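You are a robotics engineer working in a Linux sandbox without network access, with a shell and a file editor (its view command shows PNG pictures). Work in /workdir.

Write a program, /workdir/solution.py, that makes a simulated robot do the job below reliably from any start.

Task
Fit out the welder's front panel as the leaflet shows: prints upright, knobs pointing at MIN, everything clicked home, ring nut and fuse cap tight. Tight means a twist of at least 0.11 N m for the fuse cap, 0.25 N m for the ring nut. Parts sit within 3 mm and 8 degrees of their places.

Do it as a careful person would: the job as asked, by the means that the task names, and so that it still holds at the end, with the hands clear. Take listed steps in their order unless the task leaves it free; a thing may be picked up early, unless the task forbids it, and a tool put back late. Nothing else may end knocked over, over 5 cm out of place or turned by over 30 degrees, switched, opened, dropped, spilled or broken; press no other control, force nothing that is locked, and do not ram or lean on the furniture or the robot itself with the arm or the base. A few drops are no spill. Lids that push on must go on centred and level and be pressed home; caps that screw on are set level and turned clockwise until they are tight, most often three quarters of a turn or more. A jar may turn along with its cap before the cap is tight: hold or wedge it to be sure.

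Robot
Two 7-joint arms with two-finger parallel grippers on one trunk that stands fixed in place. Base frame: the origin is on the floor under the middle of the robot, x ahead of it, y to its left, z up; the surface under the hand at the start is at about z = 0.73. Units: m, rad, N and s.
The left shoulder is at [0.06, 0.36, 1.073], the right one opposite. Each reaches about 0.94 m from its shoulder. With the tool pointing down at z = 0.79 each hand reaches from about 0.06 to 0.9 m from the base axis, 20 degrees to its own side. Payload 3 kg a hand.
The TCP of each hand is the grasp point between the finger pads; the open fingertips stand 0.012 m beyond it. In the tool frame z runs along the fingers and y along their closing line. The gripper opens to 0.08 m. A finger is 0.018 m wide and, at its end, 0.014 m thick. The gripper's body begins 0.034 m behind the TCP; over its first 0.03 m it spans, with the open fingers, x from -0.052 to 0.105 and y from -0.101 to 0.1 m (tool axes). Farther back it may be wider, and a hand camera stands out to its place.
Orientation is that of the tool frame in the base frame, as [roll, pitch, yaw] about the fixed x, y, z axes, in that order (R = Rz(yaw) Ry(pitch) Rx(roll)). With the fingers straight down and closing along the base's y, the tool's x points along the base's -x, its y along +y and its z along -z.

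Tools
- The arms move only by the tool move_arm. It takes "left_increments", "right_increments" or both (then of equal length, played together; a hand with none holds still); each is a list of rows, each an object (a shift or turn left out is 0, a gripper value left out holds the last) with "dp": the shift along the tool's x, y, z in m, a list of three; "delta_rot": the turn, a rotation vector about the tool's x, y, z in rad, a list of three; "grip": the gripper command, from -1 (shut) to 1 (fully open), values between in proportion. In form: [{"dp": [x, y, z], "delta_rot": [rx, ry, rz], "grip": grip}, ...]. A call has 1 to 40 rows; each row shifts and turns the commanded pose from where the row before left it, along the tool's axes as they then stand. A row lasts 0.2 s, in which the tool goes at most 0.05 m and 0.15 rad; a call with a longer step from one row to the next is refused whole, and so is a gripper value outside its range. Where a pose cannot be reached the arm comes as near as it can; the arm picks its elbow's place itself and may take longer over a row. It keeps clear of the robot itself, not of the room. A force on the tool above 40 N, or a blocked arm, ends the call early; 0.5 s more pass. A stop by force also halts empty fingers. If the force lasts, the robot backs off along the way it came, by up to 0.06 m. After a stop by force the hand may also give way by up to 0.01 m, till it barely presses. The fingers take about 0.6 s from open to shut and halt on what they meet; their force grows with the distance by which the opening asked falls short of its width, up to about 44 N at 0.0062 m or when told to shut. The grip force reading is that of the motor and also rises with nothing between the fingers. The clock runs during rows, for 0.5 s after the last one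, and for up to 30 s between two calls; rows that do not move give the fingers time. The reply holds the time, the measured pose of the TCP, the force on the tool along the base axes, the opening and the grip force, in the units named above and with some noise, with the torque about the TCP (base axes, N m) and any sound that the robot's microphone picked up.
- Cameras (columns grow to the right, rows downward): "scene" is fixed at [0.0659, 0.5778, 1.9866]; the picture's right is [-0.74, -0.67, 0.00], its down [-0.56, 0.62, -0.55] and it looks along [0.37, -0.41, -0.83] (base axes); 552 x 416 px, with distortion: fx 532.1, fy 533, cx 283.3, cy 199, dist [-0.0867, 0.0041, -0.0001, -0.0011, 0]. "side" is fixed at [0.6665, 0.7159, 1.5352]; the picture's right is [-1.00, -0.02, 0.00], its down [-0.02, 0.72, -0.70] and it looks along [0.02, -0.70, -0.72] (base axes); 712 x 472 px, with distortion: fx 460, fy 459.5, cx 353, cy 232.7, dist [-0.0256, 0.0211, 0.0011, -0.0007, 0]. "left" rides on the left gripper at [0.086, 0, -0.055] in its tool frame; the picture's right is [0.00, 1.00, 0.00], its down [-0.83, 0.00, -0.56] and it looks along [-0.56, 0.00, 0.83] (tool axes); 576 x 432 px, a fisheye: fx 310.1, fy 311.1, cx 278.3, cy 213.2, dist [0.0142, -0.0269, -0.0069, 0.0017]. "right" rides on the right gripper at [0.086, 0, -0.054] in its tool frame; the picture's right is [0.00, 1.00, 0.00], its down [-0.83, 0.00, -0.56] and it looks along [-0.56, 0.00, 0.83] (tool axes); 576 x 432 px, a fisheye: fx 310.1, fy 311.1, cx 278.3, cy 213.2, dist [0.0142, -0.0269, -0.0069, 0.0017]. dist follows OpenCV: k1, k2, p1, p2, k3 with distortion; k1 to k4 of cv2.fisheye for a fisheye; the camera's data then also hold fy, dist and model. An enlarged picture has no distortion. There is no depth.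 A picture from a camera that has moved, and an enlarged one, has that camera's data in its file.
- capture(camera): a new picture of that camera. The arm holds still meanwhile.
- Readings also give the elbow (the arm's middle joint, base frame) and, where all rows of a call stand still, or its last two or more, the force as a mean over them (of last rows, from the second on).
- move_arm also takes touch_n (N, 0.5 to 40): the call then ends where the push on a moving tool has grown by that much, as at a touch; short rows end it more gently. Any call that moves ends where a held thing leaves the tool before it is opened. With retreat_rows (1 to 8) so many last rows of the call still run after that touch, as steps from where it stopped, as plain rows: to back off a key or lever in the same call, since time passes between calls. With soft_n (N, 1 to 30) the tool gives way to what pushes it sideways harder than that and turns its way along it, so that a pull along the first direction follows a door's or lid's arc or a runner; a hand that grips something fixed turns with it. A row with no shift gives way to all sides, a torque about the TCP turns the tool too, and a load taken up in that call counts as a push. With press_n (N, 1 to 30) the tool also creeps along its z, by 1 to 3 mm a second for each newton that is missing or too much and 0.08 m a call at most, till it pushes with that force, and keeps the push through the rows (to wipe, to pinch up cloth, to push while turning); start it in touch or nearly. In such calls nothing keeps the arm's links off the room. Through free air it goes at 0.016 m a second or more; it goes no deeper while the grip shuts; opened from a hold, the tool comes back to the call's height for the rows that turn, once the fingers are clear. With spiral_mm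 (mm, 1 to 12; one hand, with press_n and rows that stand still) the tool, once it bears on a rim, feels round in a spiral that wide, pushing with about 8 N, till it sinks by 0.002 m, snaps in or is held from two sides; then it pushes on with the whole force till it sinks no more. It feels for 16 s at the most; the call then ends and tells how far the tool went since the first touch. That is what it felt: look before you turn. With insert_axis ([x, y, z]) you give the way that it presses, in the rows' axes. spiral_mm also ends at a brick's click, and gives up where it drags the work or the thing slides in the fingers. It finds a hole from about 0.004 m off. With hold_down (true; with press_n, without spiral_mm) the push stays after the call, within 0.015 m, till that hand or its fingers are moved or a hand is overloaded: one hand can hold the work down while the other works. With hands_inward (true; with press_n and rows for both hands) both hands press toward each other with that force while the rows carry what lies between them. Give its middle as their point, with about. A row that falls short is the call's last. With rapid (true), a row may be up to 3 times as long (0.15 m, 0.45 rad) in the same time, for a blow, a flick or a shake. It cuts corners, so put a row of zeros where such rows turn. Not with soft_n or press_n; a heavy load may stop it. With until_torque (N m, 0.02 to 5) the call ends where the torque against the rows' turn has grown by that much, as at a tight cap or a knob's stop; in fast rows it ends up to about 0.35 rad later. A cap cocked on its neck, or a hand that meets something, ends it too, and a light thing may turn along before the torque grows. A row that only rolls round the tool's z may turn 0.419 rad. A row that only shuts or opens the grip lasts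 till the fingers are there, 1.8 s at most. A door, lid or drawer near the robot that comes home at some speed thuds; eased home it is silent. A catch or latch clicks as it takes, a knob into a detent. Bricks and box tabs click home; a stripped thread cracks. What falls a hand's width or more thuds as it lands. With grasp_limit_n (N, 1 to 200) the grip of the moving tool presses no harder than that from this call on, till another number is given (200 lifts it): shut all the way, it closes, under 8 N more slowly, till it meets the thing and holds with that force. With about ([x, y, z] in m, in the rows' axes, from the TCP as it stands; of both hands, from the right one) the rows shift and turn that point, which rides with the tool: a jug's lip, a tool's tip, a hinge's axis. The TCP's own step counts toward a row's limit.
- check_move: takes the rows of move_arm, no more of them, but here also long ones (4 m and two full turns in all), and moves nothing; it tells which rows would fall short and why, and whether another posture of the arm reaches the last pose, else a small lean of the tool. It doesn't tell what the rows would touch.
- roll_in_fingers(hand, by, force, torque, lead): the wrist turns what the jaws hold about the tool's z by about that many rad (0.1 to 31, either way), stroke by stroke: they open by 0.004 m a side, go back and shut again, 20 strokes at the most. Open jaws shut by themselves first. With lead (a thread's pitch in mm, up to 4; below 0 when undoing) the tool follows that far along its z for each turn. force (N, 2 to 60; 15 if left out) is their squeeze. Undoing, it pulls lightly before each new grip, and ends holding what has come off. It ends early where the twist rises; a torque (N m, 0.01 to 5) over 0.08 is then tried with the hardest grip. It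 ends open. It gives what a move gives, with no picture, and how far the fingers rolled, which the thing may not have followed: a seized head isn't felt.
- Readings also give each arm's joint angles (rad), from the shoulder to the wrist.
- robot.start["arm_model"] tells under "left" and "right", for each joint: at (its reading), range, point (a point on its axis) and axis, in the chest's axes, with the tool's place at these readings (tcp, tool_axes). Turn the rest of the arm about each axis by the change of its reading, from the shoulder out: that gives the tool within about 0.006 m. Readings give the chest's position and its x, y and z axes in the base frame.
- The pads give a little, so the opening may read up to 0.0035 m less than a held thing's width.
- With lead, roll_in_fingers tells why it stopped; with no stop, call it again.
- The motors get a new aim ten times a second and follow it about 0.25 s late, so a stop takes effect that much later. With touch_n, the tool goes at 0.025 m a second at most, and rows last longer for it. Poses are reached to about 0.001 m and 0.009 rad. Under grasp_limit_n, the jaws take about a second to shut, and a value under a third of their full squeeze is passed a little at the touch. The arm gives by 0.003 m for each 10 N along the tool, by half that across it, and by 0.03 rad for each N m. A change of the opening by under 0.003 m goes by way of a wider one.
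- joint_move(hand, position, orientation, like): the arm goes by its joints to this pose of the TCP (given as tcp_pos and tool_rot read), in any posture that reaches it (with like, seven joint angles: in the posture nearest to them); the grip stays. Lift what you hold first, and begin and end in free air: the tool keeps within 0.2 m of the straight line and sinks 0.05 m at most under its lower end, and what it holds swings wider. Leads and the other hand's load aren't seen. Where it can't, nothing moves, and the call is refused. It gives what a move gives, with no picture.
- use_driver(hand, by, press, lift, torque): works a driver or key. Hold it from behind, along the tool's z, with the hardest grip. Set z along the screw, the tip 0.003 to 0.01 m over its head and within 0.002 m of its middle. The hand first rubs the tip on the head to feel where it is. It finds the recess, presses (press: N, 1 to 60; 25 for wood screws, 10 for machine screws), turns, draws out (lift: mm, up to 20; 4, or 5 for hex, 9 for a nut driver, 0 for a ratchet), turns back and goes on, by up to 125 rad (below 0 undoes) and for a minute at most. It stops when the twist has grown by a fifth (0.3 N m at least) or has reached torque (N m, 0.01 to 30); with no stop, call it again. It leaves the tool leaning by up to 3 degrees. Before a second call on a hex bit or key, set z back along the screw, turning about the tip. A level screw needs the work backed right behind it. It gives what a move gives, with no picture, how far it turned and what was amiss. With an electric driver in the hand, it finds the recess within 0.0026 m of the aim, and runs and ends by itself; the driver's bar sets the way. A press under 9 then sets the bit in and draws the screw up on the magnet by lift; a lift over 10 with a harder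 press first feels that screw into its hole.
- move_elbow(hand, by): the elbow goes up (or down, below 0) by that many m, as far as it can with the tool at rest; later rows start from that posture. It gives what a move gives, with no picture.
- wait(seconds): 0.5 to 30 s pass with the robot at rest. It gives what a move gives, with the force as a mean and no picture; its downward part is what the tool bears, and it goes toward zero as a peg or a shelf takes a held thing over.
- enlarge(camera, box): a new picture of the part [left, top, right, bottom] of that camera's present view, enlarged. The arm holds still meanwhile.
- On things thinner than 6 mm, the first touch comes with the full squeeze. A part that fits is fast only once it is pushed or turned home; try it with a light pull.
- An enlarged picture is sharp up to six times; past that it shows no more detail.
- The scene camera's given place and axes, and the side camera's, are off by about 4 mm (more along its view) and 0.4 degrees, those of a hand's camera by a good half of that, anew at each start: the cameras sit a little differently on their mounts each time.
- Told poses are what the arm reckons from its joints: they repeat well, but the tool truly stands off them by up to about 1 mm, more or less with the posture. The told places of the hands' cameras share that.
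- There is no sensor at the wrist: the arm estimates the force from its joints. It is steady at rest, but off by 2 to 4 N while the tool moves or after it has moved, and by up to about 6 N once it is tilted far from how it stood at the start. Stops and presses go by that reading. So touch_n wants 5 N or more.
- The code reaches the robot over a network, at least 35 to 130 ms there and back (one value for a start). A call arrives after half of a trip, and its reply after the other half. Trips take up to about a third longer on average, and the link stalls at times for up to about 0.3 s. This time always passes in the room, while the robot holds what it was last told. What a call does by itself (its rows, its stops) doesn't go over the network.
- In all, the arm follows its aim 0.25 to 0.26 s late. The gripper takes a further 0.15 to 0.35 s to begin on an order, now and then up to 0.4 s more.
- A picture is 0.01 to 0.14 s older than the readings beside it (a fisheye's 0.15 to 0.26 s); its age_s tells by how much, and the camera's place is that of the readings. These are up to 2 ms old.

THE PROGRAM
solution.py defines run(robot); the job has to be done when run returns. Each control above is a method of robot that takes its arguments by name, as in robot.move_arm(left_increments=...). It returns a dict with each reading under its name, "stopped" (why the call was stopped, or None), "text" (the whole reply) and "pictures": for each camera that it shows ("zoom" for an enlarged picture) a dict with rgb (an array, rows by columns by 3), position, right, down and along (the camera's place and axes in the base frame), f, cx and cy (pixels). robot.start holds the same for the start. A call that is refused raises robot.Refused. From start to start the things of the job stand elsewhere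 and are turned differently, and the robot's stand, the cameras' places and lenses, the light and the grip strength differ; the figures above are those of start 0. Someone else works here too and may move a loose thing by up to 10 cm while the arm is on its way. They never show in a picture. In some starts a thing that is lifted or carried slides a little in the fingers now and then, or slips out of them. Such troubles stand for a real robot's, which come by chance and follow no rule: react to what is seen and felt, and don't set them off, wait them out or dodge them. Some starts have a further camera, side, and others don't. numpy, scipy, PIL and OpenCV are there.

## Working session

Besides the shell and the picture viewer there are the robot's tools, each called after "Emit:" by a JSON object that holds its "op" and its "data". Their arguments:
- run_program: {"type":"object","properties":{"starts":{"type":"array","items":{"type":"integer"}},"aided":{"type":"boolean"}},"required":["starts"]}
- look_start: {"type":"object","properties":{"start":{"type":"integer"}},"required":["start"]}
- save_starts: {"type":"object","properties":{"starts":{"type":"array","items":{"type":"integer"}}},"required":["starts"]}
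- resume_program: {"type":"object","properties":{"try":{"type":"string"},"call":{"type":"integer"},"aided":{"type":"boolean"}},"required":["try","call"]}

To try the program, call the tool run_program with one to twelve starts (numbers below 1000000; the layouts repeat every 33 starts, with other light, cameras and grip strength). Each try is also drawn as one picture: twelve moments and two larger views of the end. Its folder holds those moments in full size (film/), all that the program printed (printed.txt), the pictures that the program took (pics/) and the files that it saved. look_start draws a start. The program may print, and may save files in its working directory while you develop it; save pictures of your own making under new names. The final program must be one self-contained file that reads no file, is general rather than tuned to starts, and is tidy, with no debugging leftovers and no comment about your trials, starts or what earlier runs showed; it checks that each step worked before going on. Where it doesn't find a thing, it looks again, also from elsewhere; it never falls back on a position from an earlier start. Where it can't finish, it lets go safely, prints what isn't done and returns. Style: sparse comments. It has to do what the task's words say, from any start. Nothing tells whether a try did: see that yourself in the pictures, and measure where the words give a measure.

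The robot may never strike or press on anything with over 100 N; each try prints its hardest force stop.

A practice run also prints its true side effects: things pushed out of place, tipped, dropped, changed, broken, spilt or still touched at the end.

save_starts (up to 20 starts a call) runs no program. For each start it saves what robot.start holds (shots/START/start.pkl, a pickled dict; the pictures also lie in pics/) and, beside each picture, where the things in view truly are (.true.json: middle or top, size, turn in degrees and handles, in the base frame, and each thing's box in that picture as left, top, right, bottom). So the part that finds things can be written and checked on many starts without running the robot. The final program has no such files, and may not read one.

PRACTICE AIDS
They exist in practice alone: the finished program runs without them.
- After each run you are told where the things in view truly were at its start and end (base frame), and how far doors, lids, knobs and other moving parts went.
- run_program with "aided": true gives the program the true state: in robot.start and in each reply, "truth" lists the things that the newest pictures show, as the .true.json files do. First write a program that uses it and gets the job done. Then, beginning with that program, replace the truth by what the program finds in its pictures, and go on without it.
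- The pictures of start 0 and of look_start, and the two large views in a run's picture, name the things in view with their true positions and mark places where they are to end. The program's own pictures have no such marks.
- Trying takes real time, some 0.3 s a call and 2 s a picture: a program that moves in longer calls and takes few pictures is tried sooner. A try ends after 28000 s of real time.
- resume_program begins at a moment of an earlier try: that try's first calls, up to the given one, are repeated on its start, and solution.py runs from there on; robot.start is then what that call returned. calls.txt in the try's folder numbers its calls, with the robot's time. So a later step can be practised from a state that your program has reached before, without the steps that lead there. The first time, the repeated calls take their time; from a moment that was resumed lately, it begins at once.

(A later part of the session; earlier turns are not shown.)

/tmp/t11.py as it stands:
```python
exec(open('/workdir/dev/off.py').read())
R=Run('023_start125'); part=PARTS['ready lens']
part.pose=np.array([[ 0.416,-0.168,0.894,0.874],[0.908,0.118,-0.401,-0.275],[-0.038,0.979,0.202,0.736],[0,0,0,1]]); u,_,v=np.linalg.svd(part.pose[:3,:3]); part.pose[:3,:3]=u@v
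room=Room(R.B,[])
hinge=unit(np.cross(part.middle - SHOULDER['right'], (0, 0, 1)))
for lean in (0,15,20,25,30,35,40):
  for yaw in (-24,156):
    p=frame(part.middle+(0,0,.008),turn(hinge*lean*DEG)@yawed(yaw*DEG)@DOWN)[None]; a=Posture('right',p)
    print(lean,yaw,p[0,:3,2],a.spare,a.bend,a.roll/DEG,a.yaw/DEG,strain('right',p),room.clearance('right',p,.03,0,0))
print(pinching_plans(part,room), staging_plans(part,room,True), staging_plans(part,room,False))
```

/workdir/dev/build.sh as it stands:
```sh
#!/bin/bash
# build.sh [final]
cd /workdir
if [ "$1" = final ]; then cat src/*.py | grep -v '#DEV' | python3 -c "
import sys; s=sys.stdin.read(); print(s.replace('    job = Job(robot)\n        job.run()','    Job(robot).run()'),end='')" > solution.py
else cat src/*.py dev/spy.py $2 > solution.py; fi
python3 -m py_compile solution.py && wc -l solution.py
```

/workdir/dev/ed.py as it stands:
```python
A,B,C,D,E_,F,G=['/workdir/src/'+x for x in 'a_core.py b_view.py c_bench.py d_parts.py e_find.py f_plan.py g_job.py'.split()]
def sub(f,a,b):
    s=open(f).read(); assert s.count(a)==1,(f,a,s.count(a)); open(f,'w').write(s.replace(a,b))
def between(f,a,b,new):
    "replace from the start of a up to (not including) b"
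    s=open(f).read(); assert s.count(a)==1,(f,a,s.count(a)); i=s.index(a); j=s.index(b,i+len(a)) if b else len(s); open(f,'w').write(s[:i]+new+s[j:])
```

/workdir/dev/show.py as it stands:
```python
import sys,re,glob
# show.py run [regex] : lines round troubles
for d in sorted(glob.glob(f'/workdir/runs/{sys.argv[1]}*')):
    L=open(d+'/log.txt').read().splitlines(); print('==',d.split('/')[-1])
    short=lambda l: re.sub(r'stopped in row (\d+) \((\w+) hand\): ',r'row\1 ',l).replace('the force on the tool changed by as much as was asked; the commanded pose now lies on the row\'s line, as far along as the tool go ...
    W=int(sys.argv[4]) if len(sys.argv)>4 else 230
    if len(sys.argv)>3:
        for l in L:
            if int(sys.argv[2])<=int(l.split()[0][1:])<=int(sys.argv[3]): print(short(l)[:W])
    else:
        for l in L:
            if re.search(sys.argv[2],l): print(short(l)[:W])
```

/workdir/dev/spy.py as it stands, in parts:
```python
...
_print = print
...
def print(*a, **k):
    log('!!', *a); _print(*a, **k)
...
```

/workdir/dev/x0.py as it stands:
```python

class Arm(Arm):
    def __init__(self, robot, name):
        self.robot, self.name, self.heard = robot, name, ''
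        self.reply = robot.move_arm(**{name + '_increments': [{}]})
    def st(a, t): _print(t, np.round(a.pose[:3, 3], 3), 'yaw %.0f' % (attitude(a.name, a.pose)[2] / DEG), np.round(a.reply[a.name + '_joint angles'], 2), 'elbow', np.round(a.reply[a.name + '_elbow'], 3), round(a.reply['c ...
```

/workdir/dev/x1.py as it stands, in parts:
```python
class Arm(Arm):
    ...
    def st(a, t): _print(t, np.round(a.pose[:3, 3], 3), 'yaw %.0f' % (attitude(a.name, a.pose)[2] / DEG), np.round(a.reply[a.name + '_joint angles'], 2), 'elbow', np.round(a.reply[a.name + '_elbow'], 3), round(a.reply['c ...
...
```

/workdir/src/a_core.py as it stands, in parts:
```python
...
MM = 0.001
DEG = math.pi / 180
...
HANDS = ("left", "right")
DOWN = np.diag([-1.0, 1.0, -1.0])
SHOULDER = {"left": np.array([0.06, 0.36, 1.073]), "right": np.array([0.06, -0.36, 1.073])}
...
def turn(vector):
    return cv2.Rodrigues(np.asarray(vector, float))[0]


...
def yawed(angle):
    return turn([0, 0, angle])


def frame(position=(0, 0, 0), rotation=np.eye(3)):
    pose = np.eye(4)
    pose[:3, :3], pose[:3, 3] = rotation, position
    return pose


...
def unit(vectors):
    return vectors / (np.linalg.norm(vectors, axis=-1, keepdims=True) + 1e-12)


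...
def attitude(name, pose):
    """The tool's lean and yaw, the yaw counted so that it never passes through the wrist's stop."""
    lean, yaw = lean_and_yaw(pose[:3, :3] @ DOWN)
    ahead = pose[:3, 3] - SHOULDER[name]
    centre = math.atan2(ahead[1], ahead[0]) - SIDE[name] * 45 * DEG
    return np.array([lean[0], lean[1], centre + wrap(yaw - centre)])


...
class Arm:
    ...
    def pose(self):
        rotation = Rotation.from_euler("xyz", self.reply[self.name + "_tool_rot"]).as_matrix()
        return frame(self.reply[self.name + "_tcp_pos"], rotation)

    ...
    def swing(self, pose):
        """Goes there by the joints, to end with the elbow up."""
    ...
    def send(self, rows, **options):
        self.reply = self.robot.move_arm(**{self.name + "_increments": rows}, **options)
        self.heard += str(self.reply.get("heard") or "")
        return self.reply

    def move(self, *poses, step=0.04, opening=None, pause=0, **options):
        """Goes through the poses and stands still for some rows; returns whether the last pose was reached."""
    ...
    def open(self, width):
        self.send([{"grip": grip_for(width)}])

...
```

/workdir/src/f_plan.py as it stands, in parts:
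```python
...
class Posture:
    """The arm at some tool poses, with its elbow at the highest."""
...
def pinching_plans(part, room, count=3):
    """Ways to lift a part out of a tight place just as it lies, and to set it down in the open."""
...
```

```bash
cd /workdir && export OMP_NUM_THREADS=1 && cat > /tmp/e3.py <<'EOF'
exec(open('/workdir/dev/ed.py').read())
between(F, "    for hand in HANDS:\n        hinge, options", "        poses, widths, costs = (np.array(column)", '''    for hand in HANDS:
        outward, options = unit((part.middle - SHOULDER[hand]) * (1, 1, 0)), []
        leans = [np.cross(outward, (0, 0, out)) + side * outward
                 for out in (0, 15, -15, 22, 30) for side in (0, -12, 12)]
        for (yaw, skew), lean in itertools.product(zip(yaws, skews), leans):
            rotation = turn(lean * DEG) @ yawed(yaw) @ DOWN
            across = hull @ rotation[:, 1]
            cost = base + skew + lean @ lean / 400 + (rotation[2, 1] / 0.2) ** 2
            for aside, depth in itertools.product((0, -5, 5), (8, 5, 2)):
                place = part.middle + rotation @ (aside * MM, (across.max() + across.min()) / 2, (depth - 12) * MM)
                options.append((frame(place, rotation), np.ptp(across), cost + abs(aside) / 2 + 12 / depth))
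''')
EOF
python3 /tmp/e3.py; cat >> /tmp/t11.py <<'EOF'
import time; t=time.time()
for p in pinching_plans(part,room): gp=part.pose@p.grip; print(p.hand,round(p.cost,1),round(p.width*1000),gp[:3,3],attitude(p.hand,gp)/DEG,p.goal[:3,3],time.time()-t)
EOF
python3 /tmp/t11.py | tail -5; python3 dev/show.py 023_start101 192 215 170; python3 dev/show.py 023_start104 66 95 170;  python3 dev/show.py 023_start118 520 545 170; python3 dev/show.py 023_start110 312 345 170; python3 dev/show.py 023_start118 298 320 170
```

```text
35 156 [ 0.571  0.055 -0.819] [0.041] [0.312] [105.547] [105.547] [0.65] [-0.08]
40 -24 [ 0.64   0.061 -0.766] [0.045] [0.188] [-74.453] [-74.453] [1.709] [-0.074]
40 156 [ 0.64   0.061 -0.766] [0.045] [0.188] [105.547] [105.547] [1.87] [-0.074]
[<__main__.Plan object at 0x7f6ff6fdad70>] [] []
right 25.9 31 [ 0.885 -0.283  0.748] [ 13.371 -13.792  60.   ] [ 0.378 -0.015  0.736] 0.7343378067016602
== 023_start101
#192 inspect power rocker left 2 [power rocker:78/92/w3137 e1.0,1.5 y0.0, voltage knob:51/84/w8 FAR@0.846,0.063 T18/0]
#193 plan power rocker left stage 10.7 pitch 15 at [-0.0 -4.0 32.0] w 25 open 35 rel 37 goal [0.424 0.004 0.73] tilt 0
#195 last look 62/87/w576 e1.0,1.5 y0.0 bare 0.02 there 0.65 alone [-0.0056 -0.2504 0]
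#200 blocked [0.1 0.7 -1.5] None
#201 !! the fingers do not get to the power rocker
#205 inspect power rocker left 2 [power rocker:76/91/w2966 e1.3,1.2 y-0.2]
#206 plan power rocker left stage 16.7 pitch 15 at [-0.0 -4.0 32.0] w 25 open 35 rel 37 goal [0.424 0.004 0.73] tilt 0
#208 last look 64/91/w668 e1.3,1.2 y-0.2 bare 0.03 there 0.64 alone [0 0 0]
#214 grip 24.1 of 24.6 [1.4, -1.2, -0.5]
== 023_start104
#69 inspect volt meter right 3 [volt meter:88/92/w4353 e-0.4,0.1 T80/81, volt meter:88/92/w4341 e-0.4,0.0 T80/81, voltage knob:84/69/w9 FAR@0.503,-0.202 T79/99]
#71   . joint_move right [-0.16, -0.45, 0.13, 2.19, 0.06, 1.39, -0.05]
#72 plan volt meter left stage 5.6 pitch 65 at [0.0 0.0 22.0] w 49 open 61 rel 56 goal [0.415 -0.0318 0.732] tilt 10
#74 last look 61/90/w890 e-0.4,0.1 T80/81 bare 0.03 there 0.78 alone [1.0 -1.3 0.0]
#79 blocked [0.9858 -0.5225 1.102] None
#80 !! the fingers do not get to the volt meter
#87 inspect volt meter right 3 [volt meter:88/92/w4416 e-0.3,0.2 T80/81, volt meter:88/92/w4415 e-0.3,0.2 T80/81, voltage knob:83/57/w8 FAR@0.508,-0.188 T83/99]
#89   . joint_move right [-0.16, -0.45, 0.13, 2.19, 0.06, 1.39, -0.05]
#90 plan volt meter right stage 7.4 pitch 75 at [0.0 4.0 20.0] w 49 open 61 rel 56 goal [0.3935 0.038 0.7339] tilt 20
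#92 last look 76/91/w1179 e-0.3,0.2 T80/81 bare 0.01 there 0.82 alone [-0.5766 0.5158 0]
== 023_start118
#521   . joint_move right [-0.16, -0.45, 0.13, 2.19, 0.06, 1.39, -0.05]
#522 plan voltage knob left stage 7.5 pitch 60 at [7.5 -2.7 20.0] w 24 open 36 rel 41 goal [0.4544 -0.0012 0.7371] tilt 30
#524 last look 96/33/w154 e0.3,0.7 T61/62 bare 0.01 there 0.87 alone [-0.2 -4.6 0.0]
#529 blocked [0.0 1.4 -0.7] None
#530 !! the fingers do not get to the voltage knob
#537 inspect voltage knob right 3 [voltage knob:69/72/w773 e0.2,0.6,z1.5 T61/62, voltage knob:69/72/w760 e0.2,0.6,z1.5 T61/62]
#538 plan voltage knob right stage 7.5 pitch 70 at [6.1 5.1 18.0] w 24 open 36 rel 36 goal [0.4517 0.0017 0.7337] tilt 15
#540 last look 59/49/w133 e0.2,0.6,z1.5 T61/62 bare 0.09 there 0.61 alone [-0.1247 -0.534 0]
== 023_start110
#313   . joint_move left [-0.15, -0.45, 0.12, 2.19, 0.05, 1.39, -0.05]
#318   . move_arm None row18 the arm was blocked (forearm on something outside) [[0.742, -0.301, 0.873]]
#319 inspect ring nut right 3 [ring nut:79/79/w3157 e2.1,-0.5,z-3.5 T65/0, ring nut:78/77/w2965 e1.6,-1.1,z-2.0 T18/0, ring nut:71/70/w2678 e0.8,-1.1]
#320 plan ring nut right stage 5.3 pitch 60 at [0.0 8.0 16.0] w 52 open 64 rel 64 goal [0.4493 0.0027 0.7367] tilt 15
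#322 last look 67/67/w775 e2.1,-0.5,z-3.5 T65/0 bare 0.04 there 0.69 alone [-0.2 -2.2 0.0]
#325   . move_arm None row7 touch [[0.71, -0.26, 0.777]]
#325 blocked [0.1 -0.1 10.0] row7 touch
#326 !! the fingers do not get to the ring nut
#331   . move_arm None row16 the arm was blocked [[0.722, -0.301, 0.866]]
#332 inspect ring nut right 3 [ring nut:94/94/w8343 e0.6,-0.9, fuse cap:93/93/w34 FAR@0.705,-0.263 T106/0, fuse cap:94/94/w7 FAR@0.703,-0.264 T126/0]
#333 plan ring nut right final 0.5 pitch 0 at [0.0 0.0 20.0] w 51 open 63 rel 63 goal [0.6002 -0.0029 0.7791] tilt 0
#335 last look 91/91/w2645 e0.6,-0.9 bare 0.01 there 0.93 alone [-0.8374 -0.0339 0]
#340 grip 50.3 of 51.1 [0.8, -0.8, -0.3]
#345 in hand ring nut [[-0.2 1.5 -0.8], tilt, 0, yaw, 25]
== 023_start118
#299 last look 99/99/w1572 e0.2,0.8 bare 0.00 there 0.99 alone [0.1871 -0.2635 0]
#305 grip 38.4 of 38.0 [-1.7, -1.2, 0]
#310 in hand insulating bush [[-0.3341 -0.3398 0.9998], tilt, 0, yaw, 147]
#315 insert [1.9 5.4 6.6]  None 38.0 [-0.3, 0.8, -2.2]
#319   . move_arm None row3 touch [[0.65, -0.202, 0.815]]
#319 top 15.2 [-1.4, -2.3, -2.6]
#320 !! the insulating bush is not seated
```

```bash
cd /workdir && for p in "insulating bush" "torch connector" "ring nut" "fuse [[]" "fuse cap"; do echo "== $p"; for d in runs/023_*; do grep -A2 "in hand $p" $d/log.txt | grep -v '^--' | grep -E "in hand|insert" | sed -E 's/^#[0-9]+ //; s/in hand [a-z ]+//; s/; the commanded pose is now the measured one//' | cut -c1-125 | paste - - | sed "s/^/${d#runs/023_start} /"; done; done; grep -E "^ *31[3-6]" runs/023_start118/calls.txt | cut -c1-300
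```

```text
== insulating bush
101 [[0.043 -0.8615 1.1], tilt, 1, yaw, 37]	insert [-2.2 -1.8 -1.1]  None 37.2 [9, -3.2, 4.7]
104 [[0.7291 -0.6951 0.0804], tilt, 0, yaw, 19]	insert [-0.3573 -1.052 0.0522]  None 37.7 [0.4, 0.9, 1.5]
105 [[-0.2139 0.0412 0.2999], tilt, 0, yaw, 167]	insert [1.2 2.3 0.3]  None 37.0 [-12.7, -14.2, 11.4]
110 [[-0.1355 0.6544 -0.1001], tilt, 0, yaw, 129]	insert [0.5605 0.5772 0.7286]  None 36.9 [-1, -2, 0.4]
118 [[-0.3341 -0.3398 0.9998], tilt, 0, yaw, 147]	insert [1.9 5.4 6.6]  None 38.0 [-0.3, 0.8, -2.2]
118 [[-0.3314 -0.6408 -0.2001], tilt, 0, yaw, 133]	insert [0.895 -0.0656 0.3821]  None 36.8 [-0.8, -1.7, 0]
122 [[-0.263 -0.5772 -1.1], tilt, 0, yaw, 147]	insert [-1.013 -0.7528 0.1281]  None 37.0 [1.4, 0.5, -0.7]
123 [[0.4728 0.8701 0.4802], tilt, 0, yaw, 64]	insert [-0.7043 0.4017 0.4354]  None 36.8 [1.9, -2.1, 0.5]
125 [[-0.7063 0.6837 0.7997], tilt, 0, yaw, 61]	insert [0.1 -2.0 -1.7]  None 37.2 [-0.5, 0.9, -1]
126 [[-0.4 1.4 4.8], tilt, 19, yaw, 161]	insert [-1.0 -3.3 3.0]  None 38.2 [0.8, -0.1, -0.7]
126 [[1.027 -0.4339 1.2], tilt, 1, yaw, 143]	insert [0.4 3.0 -0.6]  None 37.6 [0.8, -0.5, 0.8]
128 [[-0.0368 -0.5044 -0.1001], tilt, 0, yaw, -10]	insert [-0.0 1.4 -0.7]  None 37.1 [0.5, -1, -1.8]
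131 [[-0.8326 -0.8713 0.3999], tilt, 0, yaw, 105]	insert [-1.4 -0.7 -0.4]  None 37.8 [1.2, -0.8, 0.3]
99 [[-0.1644 0.5775 -1], tilt, 1, yaw, 159]	insert [0.7737 0.0566 1.075]  None 37.8 [-9.2, -5.4, 9]
== torch connector
101 [[-0.0345 -0.1304 -0.0001], tilt, 0, yaw, -90]	insert [-1.4 -1.5 -0.0]  None 25.8 [-0.4, -0.2, -2.2]
104 [[1.19 -0.0696 0.0805], tilt, 0, yaw, -90]	insert [-0.7 -1.9 0.8]  None 25.0 [0.6, 1.2, 1.5]
105 [[-0.0072 -0.9469 0.0997], tilt, 1, yaw, -90]	insert [0.4 1.9 0.2]  None 25.5 [-3.3, 0.5, -0.9]
110 [[2.0 0.6 0.5], tilt, 0, yaw, -90]	insert [-1.9 1.7 0.9]  None 25.1 [-0.5, 2.5, -0.6]
118 [[-0.174 0.4353 -0.5006], tilt, 0, yaw, -91]	insert [-0.6 -1.9 0.3]  None 25.6 [8.7, 8.1, 2.7]
122 [[0.6494 -0.7583 -0.1001], tilt, 1, yaw, -90]	insert [-1.4 3.0 0.0]  None 25.3 [0.1, -3.1, 3.7]
123 [[0.3072 -0.5013 0.1], tilt, 0, yaw, -90]	insert [1.001 -0.8885 0.384]  None 25.3 [-4.4, -1.3, 3.1]
125 [[1.023 0.9148 0.1996], tilt, 0, yaw, -90]	insert [1.6 1.5 0.1]  None 25.5 [-2.9, -0.5, 6.6]
126 [[1.7 1.2 -0.3], tilt, 1, yaw, -90]	insert [-2.0 0.3 0.6]  None 25.6 [2.1, -1.2, 0.3]
128 [[0.0416 0.0354 -0.6006], tilt, 2, yaw, -90]	insert [-2.6 -1.2 0.2]  None 25.5 [-0.4, 0, 6.5]
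128 [[0.8425 -0.2534 0.2998], tilt, 0, yaw, -89]	insert [0.6149 0.4737 0.2413]  None 25.3 [-2.5, 1.4, 4.5]
131 [[0.1421 -0.846 0.8992], tilt, 1, yaw, -90]	insert [-1.4 0.1 -0.1]  None 25.5 [0.7, 1.8, 1.3]
99 [[0.2309 0.0734 -0.4002], tilt, 0, yaw, -89]	insert [-1.0 1.7 0.6]  None 25.5 [-0.1, -5.5, 8.2]
== ring nut
101 [[-0.3063 -0.6747 -0.5005], tilt, 1, yaw, -6]	insert [-0.0901 -0.3055 0.6188]  None 50.4 [1.4, -0.1, 0.6]
104 [[1.4 0.3 0.7], tilt, 1, yaw, -133]	insert [-0.7573 -0.5523 0.7328]  None 50.0 [0.2, 1.1, 1.1]
105 [[-0.2384 -0.1173 -0.8001], tilt, 0, yaw, -7]	insert [-0.0361 0.0579 1.212]  None 50.5 [1.2, 1, 0.9]
110 [[-0.2 1.5 -0.8], tilt, 0, yaw, 25]	insert [0.3 -0.2 2.0]  None 50.1 [1.8, -0.2, 0.3]
118 [[-0.0207 -0.71 0.7], tilt, 0, yaw, 36]	insert [-0.205 0.1344 0.9821]  None 51.6 [-0.7, -2.6, -2.2]
122 [[-0.0502 -0.0039 0.3999], tilt, 0, yaw, 124]	insert [1.068 0.0556 0.7111]  None 51.5 [-5.9, 8, 11.4]
123 [[0.3349 0.7367 0.0999], tilt, 1, yaw, 87]	insert [0.1 -1.5 1.8]  None 49.8 [-1.4, -0.1, 0.3]
125 [[-0.6962 0.0614 0.0999], tilt, 0, yaw, -96]	insert [-0.1615 -1.004 0.0932]  None 50.1 [-4.7, -2.8, 6.5]
126 [[-0.3998 -0.2188 0.6], tilt, 0, yaw, -14]	insert [-0.029 0.2662 0.2943]  None 51.6 [-0.3, 1.4, -0.5]
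128 [[0.7515 -0.7142 0.2998], tilt, 0, yaw, -64]	insert [-1.5 1.1 0.2]  None 50.4 [-6.8, 10.8, 8.1]
131 [[-0.3861 -0.1965 0.2], tilt, 0, yaw, -92]	insert [-0.8563 -0.0116 1.081]  None 49.8 [1.3, -1.7, 0]
99 [[0.1 1.9 0.3], tilt, 0, yaw, 26]	insert [0.661 -0.0014 0.728]  None 50.7 [-6, 3, 10.5]
== fuse [[]
101 [[0.5417 -0.2115 0.1998], tilt, 0, yaw, -110]	insert [-0.7264 0.9173 -0.4007]  None 5.3 [-1.2, -1.5, -2.6]
104 [[0.7165 -1.13 0.7997], tilt, 0, yaw, -51]	insert [-1.4 -0.5 -2.9]  None 5.4 [0, 1.9, 0]
105 [[-0.5883 -0.2169 0.4998], tilt, 1, yaw, -109]	insert [-0.1 1.7 -1.7]  None 5.5 [2.5, 0.3, 0.3]
110 [[-0.6343 0.5758 -0.0001], tilt, 0, yaw, -100]	insert [0.2 0.3 -2.5]  None 5.4 [-0.3, -0.8, 1.7]
118 [[0.1488 0.1102 0.4999], tilt, 0, yaw, -45]	insert [-0.7 -0.6 -3.2]  None 5.6 [1, -1.4, -0.9]
122 [[-0.2708 0.2894 1.3], tilt, 1, yaw, -97]	insert [-0.7 -0.4 -3.1]  None 5.5 [0.9, 1.3, -1.2]
123 [[0.3891 0.526 0.4997], tilt, 0, yaw, -99]	insert [0.0 -1.0 -2.9]  None 5.5 [1.3, 1.8, -0.2]
125 [[-0.4072 0.081 -0.5005], tilt, 0, yaw, -100]	insert [-0.7 -0.0 -3.1]  None 5.4 [0.9, -2.2, -1]
126 [[-0.0076 0.2493 0.3999], tilt, 0, yaw, -28]	insert [-0.8 1.0 -2.5]  None 5.4 [4, -0.2, 0.2]
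128 [[-0.1341 -0.248 -0.0002], tilt, 0, yaw, -106]	insert [0.9 -0.1 -2.8]  None 5.5 [-1.8, 0.8, -0.9]
131 [[0.147 0.2601 0.1998], tilt, 0, yaw, -97]	insert [-0.8 -1.6 -1.5]  None 5.4 [0, 0.3, 1.2]
99 [[0.0945 -0.0545 0.0997], tilt, 1, yaw, -106]	insert [-0.6865 1.153 -1.125]  None 5.5 [1.6, -0.7, 0.8]
== fuse cap
101 [[-0.451 -1.197 0.9999], tilt, 0, yaw, -97]	insert [-0.2 0.3 -1.5]  None 21.8 [-2.2, -0.4, -2.3]
104 [[0.4998 0.0239 0.9997], tilt, 1, yaw, -96]	insert [-0.179 -0.065 -0.7672]  None 21.9 [-0.7, 0.6, 1.5]
105 [[-1.226 -0.7072 -0.2], tilt, 1, yaw, -97]	insert [0.6577 0.852 -0.9885]  None 22.0 [0.9, 0.8, 2.4]
110 [[-0.7959 -0.845 0.1999], tilt, 0, yaw, -97]	insert [0.9 1.5 -0.1]  None 21.8 [6.1, 0.1, 8.6]
118 [[-1.165 -0.3259 -0.6001], tilt, 0, yaw, -96]	insert [0.3585 0.1267 -0.9179]  None 22.0 [-1.9, 1.6, -1.2]
122 [[-0.8 -1.5 0.8], tilt, 1, yaw, -97]	insert [0.0 1.4 -1.1]  None 21.7 [1, -0.2, 0.1]
123 [[0.3407 0.7196 -0.4001], tilt, 2, yaw, -97]	insert [0.1199 -0.1915 1.016]  None 21.6 [0.8, -1.1, 1.1]
125 [[-1.4 -1.4 -0.4], tilt, 0, yaw, -97]	insert [0.415 0.9949 -1.007]  None 22.2 [-0.3, -1, 0.2]
126 [[-1.189 -0.5996 0.2], tilt, 0, yaw, -95]	insert [0.3551 0.1597 -0.0057]  None 22.0 [-0.6, 1.4, -0.9]
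128 [[0.0112 -0.6255 -0.1003], tilt, 2, yaw, -97]	insert [0.0385 0.7289 -0.7287]  None 21.8 [1.2, 0.6, -1.4]
131 [[0.2 -1.3 -0.2], tilt, 0, yaw, -97]	insert [0.2745 1.252 -0.3355]  None 22.2 [-0.3, -0.5, 0.2]
99 [[0.3161 0.156 -0.5004], tilt, 1, yaw, -97]	insert [0.5135 0.2532 0.4748]  None 21.7 [0.3, -1, 1]
313 603.9 s move_arm
314 609.5 s move_arm
315 610.4 s move_arm
316 611.6 s move_arm
```

```bash
cd /workdir && cp dev/x0.py dev/x1.py && cat >> dev/x1.py <<'EOF'
Arm.st = lambda a, t: _print(t, np.round(a.pose[:3, 3], 3), np.round(attitude(a.name, a.pose) / DEG).astype(int), np.round(a.reply[a.name + '_joint angles'], 2), 'el', np.round(a.reply[a.name + '_elbow'], 3), 'pred', np.round(Posture(a.name, a.pose[None]).elbow[0], 3), round(a.reply['clock'], 1), (a.reply['stopped'] or '')[20:60])
def P(p, t): return frame(p, turn([t[0], t[1], 0]) @ yawed(t[2]) @ DOWN)
def run(robot):
    l = Arm(robot, 'left'); l.move(frame((0.48, 0.36, 1.2), DOWN))
    a = Arm(robot, 'right'); rest = frame((0.48, -0.36, 1.2), DOWN); a.move(rest); a.swing(rest); a.st('park')
    def up():
        a.reply = robot.move_elbow(hand='right', by=0.3); a.st('elbow'); _print(a.reply['text'][:150] if 0 else '', end='')
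    a.move(P((0.7, -0.2, 0.88), (0, 0, 0))); a.st('at')
    a.move(P((0.7, -0.2, 0.88), (0, 0, 1.5))); a.st('roll slow')
    up()
    a.move(P((0.7, -0.2, 0.88), (0, 0, 0))); a.st('back')
    up()
    a.send([{'delta_rot': [0, 0, -0.375]}] * 4); a.st('roll fast')
    up()
    a.send([{'delta_rot': [0, 0, -0.2]}] * 4); a.st('roll fast')
    up()
    a.move(P((0.42, -0.1, 0.88), (0, 0, 0))); a.st('near')
    up()
    a.move(P((0.42, -0.1, 0.88), (0, 0, 1))); a.st('roll')
    up()
    a.move(P((0.42, -0.1, 0.88), (0, 0, 2))); a.st('roll')
    up()
    a.move(P((0.45, -0.2, 1.1), (0, 0, 2))); a.st('up')
    up()
    a.move(P((0.48, -0.3, 1.2), (0, 0, 2))); a.st('up')
    up()
EOF
dev/build.sh dev dev/x1.py
```

```text
2273 solution.py
```

Emit:
{"op": "resume_program", "data": {"try": "023_start125", "call": 1, "aided": true}}

```text
start 125: the program ran to its end; ended at 40 s after 24 calls; force stops 0; side effects: none; picture: runs/024_start125/film.png
truly, at the start (base frame, m): insulating bush middle [0.79, -0.068, 0.745], turned -90.0 degrees; torch connector middle [0.424, -0.188, 0.748], turned -47.0 degrees; panel fuse middle [0.574, -0.239, 0.75], turned -90.0 degrees; volt meter middle [0.422, 0.37, 0.742], turned -159.0 degrees; amp meter middle [0.622, 0.495, 0.742], turned 104.0 degrees; gas rocker middle [0.877, 0.35, 0.745], turned -135.0 degrees; power rocker middle [0.745, 0.471, 0.745], turned 76.0 degrees; voltage knob middle [0.59, 0.249, 0.763], turned 1.0 degrees; speed knob middle [0.585, 0.331, 0.763], turned 153.0 degrees; ready lens middle [0.826, -0.251, 0.745], turned 178.0 degrees; overheat lens middle [0.485, -0.133, 0.745], turned 111.0 degrees; minus terminal middle [0.488, 0.27, 0.745], turned 134.0 degrees; plus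 terminal middle [0.431, 0.159, 0.745], turned -68.0 degrees; ring nut middle [0.712, -0.27, 0.765], turned -90.0 degrees; fuse cap middle [0.574, -0.346, 0.765], turned -90.0 degrees; torch parts board middle [0.65, -0.27, 0.742], turned -90.0 degrees
truly, at the end (base frame, m): insulating bush middle [0.79, -0.068, 0.745], turned -90.0 degrees; torch connector middle [0.424, -0.188, 0.748], turned -47.0 degrees; panel fuse middle [0.574, -0.239, 0.75], turned -90.0 degrees; volt meter middle [0.422, 0.37, 0.742], turned -159.0 degrees; amp meter middle [0.622, 0.495, 0.742], turned 104.0 degrees; gas rocker middle [0.877, 0.35, 0.745], turned -135.0 degrees; power rocker middle [0.745, 0.471, 0.745], turned 76.0 degrees; voltage knob middle [0.59, 0.249, 0.763], turned 1.0 degrees; speed knob middle [0.585, 0.331, 0.763], turned 153.0 degrees; ready lens middle [0.826, -0.251, 0.745], turned 178.0 degrees; overheat lens middle [0.485, -0.133, 0.745], turned 111.0 degrees; minus terminal middle [0.488, 0.27, 0.745], turned 134.0 degrees; plus terminal middle [0.431, 0.159, 0.745], turned -68.0 degrees; ring nut middle [0.712, -0.27, 0.765], turned -90.0 degrees; fuse cap middle [0.574, -0.346, 0.765], turned -90.0 degrees
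.308 -0.368  1.286] pred [ 0.292 -0.302  1.296] 13.2 
elbow [ 0.7   -0.201  0.88 ] [ 0  0 86] [-0.07  0.6   0.35  1.77 -0.27  0.82 -1.09] el [ 0.303 -0.349  1.291] pred [ 0.292 -0.302  1.296] 14.3 
back [ 0.699 -0.2    0.88 ] [0 0 0] [ 0.17  0.57  0.08  1.78 -0.06  0.8   0.28] el [ 0.294 -0.313  1.295] pred [ 0.292 -0.302  1.296] 17.0 
elbow [ 0.7  -0.2   0.88] [0 0 0] [ 0.17  0.57  0.08  1.78 -0.06  0.8   0.28] el [ 0.294 -0.313  1.295] pred [ 0.292 -0.302  1.296] 17.9 
roll fast [ 0.7   -0.199  0.88 ] [ 0  0 86] [-0.06  0.6   0.35  1.77 -0.26  0.83 -1.1 ] el [ 0.303 -0.347  1.291] pred [ 0.292 -0.302  1.296] 19.3 
elbow [ 0.7   -0.199  0.88 ] [ 0  0 86] [-0.06  0.6   0.34  1.77 -0.26  0.83 -1.09] el [ 0.303 -0.347  1.291] pred [ 0.292 -0.302  1.296] 20.1 
roll fast [ 0.7  -0.2   0.88] [  0   0 132] [-0.18  0.63  0.48  1.76 -0.38  0.84 -1.83] el [ 0.308 -0.367  1.286] pred [ 0.292 -0.302  1.296] 21.6 
elbow [ 0.7  -0.2   0.88] [  0   0 132] [-0.06  0.6   0.34  1.77 -0.26  0.82 -1.9 ] el [ 0.303 -0.346  1.291] pred [ 0.292 -0.302  1.296] 22.7 
near [ 0.419 -0.1    0.881] [0 0 0] [ 0.41  0.05  0.21  2.59 -0.02  0.5   0.65] el [ 0.142 -0.305  1.385] pred [ 0.139 -0.303  1.385] 26.7 
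elbow [ 0.42  -0.101  0.881] [0 0 0] [ 0.41  0.05  0.21  2.59 -0.02  0.51  0.64] el [ 0.142 -0.305  1.384] pred [ 0.14  -0.302  1.385] 27.5 
roll [ 0.42  -0.1    0.879] [ 0  0 58] [ 0.37  0.06  0.25  2.59 -0.02  0.5  -0.36] el [ 0.144 -0.306  1.384] pred [ 0.141 -0.302  1.384] 29.7 
elbow [ 0.421 -0.1    0.879] [ 0  0 57] [ 0.37  0.06  0.25  2.59 -0.02  0.5  -0.36] el [ 0.144 -0.306  1.384] pred [ 0.141 -0.302  1.384] 30.6 
roll [ 0.419 -0.1    0.88 ] [  0   0 115] [ 0.32  0.05  0.3   2.59 -0.03  0.5  -1.35] el [ 0.143 -0.307  1.384] pred [ 0.14  -0.302  1.385] 32.8 
elbow [ 0.419 -0.1    0.88 ] [  0   0 115] [ 0.32  0.05  0.3   2.59 -0.03  0.5  -1.35] el [ 0.143 -0.307  1.384] pred [ 0.14  -0.302  1.385] 33.7 
up [ 0.45  -0.2    1.101] [  0   0 115] [ 0.25 -0.41  0.13  2.42  0.05  1.13 -1.66] el [ 0.007 -0.362  1.395] pred [ 0.014 -0.379  1.396] 35.9 
elbow [ 0.45 -0.2   1.1 ] [  0   0 115] [ 0.25 -0.41  0.13  2.42  0.05  1.13 -1.66] el [ 0.008 -0.362  1.395] pred [ 0.014 -0.379  1.396] 36.7 
up [ 0.48  -0.3    1.199] [  0   0 115] [ 0.17 -0.43 -0.02  2.18 -0.01  1.39 -1.85] el [ 0.006 -0.371  1.395] pred [ 0.005 -0.368  1.395] 38.9 
elbow [ 0.48  -0.3    1.199] [  0   0 115] [ 0.17 -0.43 -0.02  2.18 -0.01  1.39 -1.85] el [ 0.006 -0.371  1.395] pred [ 0.005 -0.368  1.395] 39.8
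```

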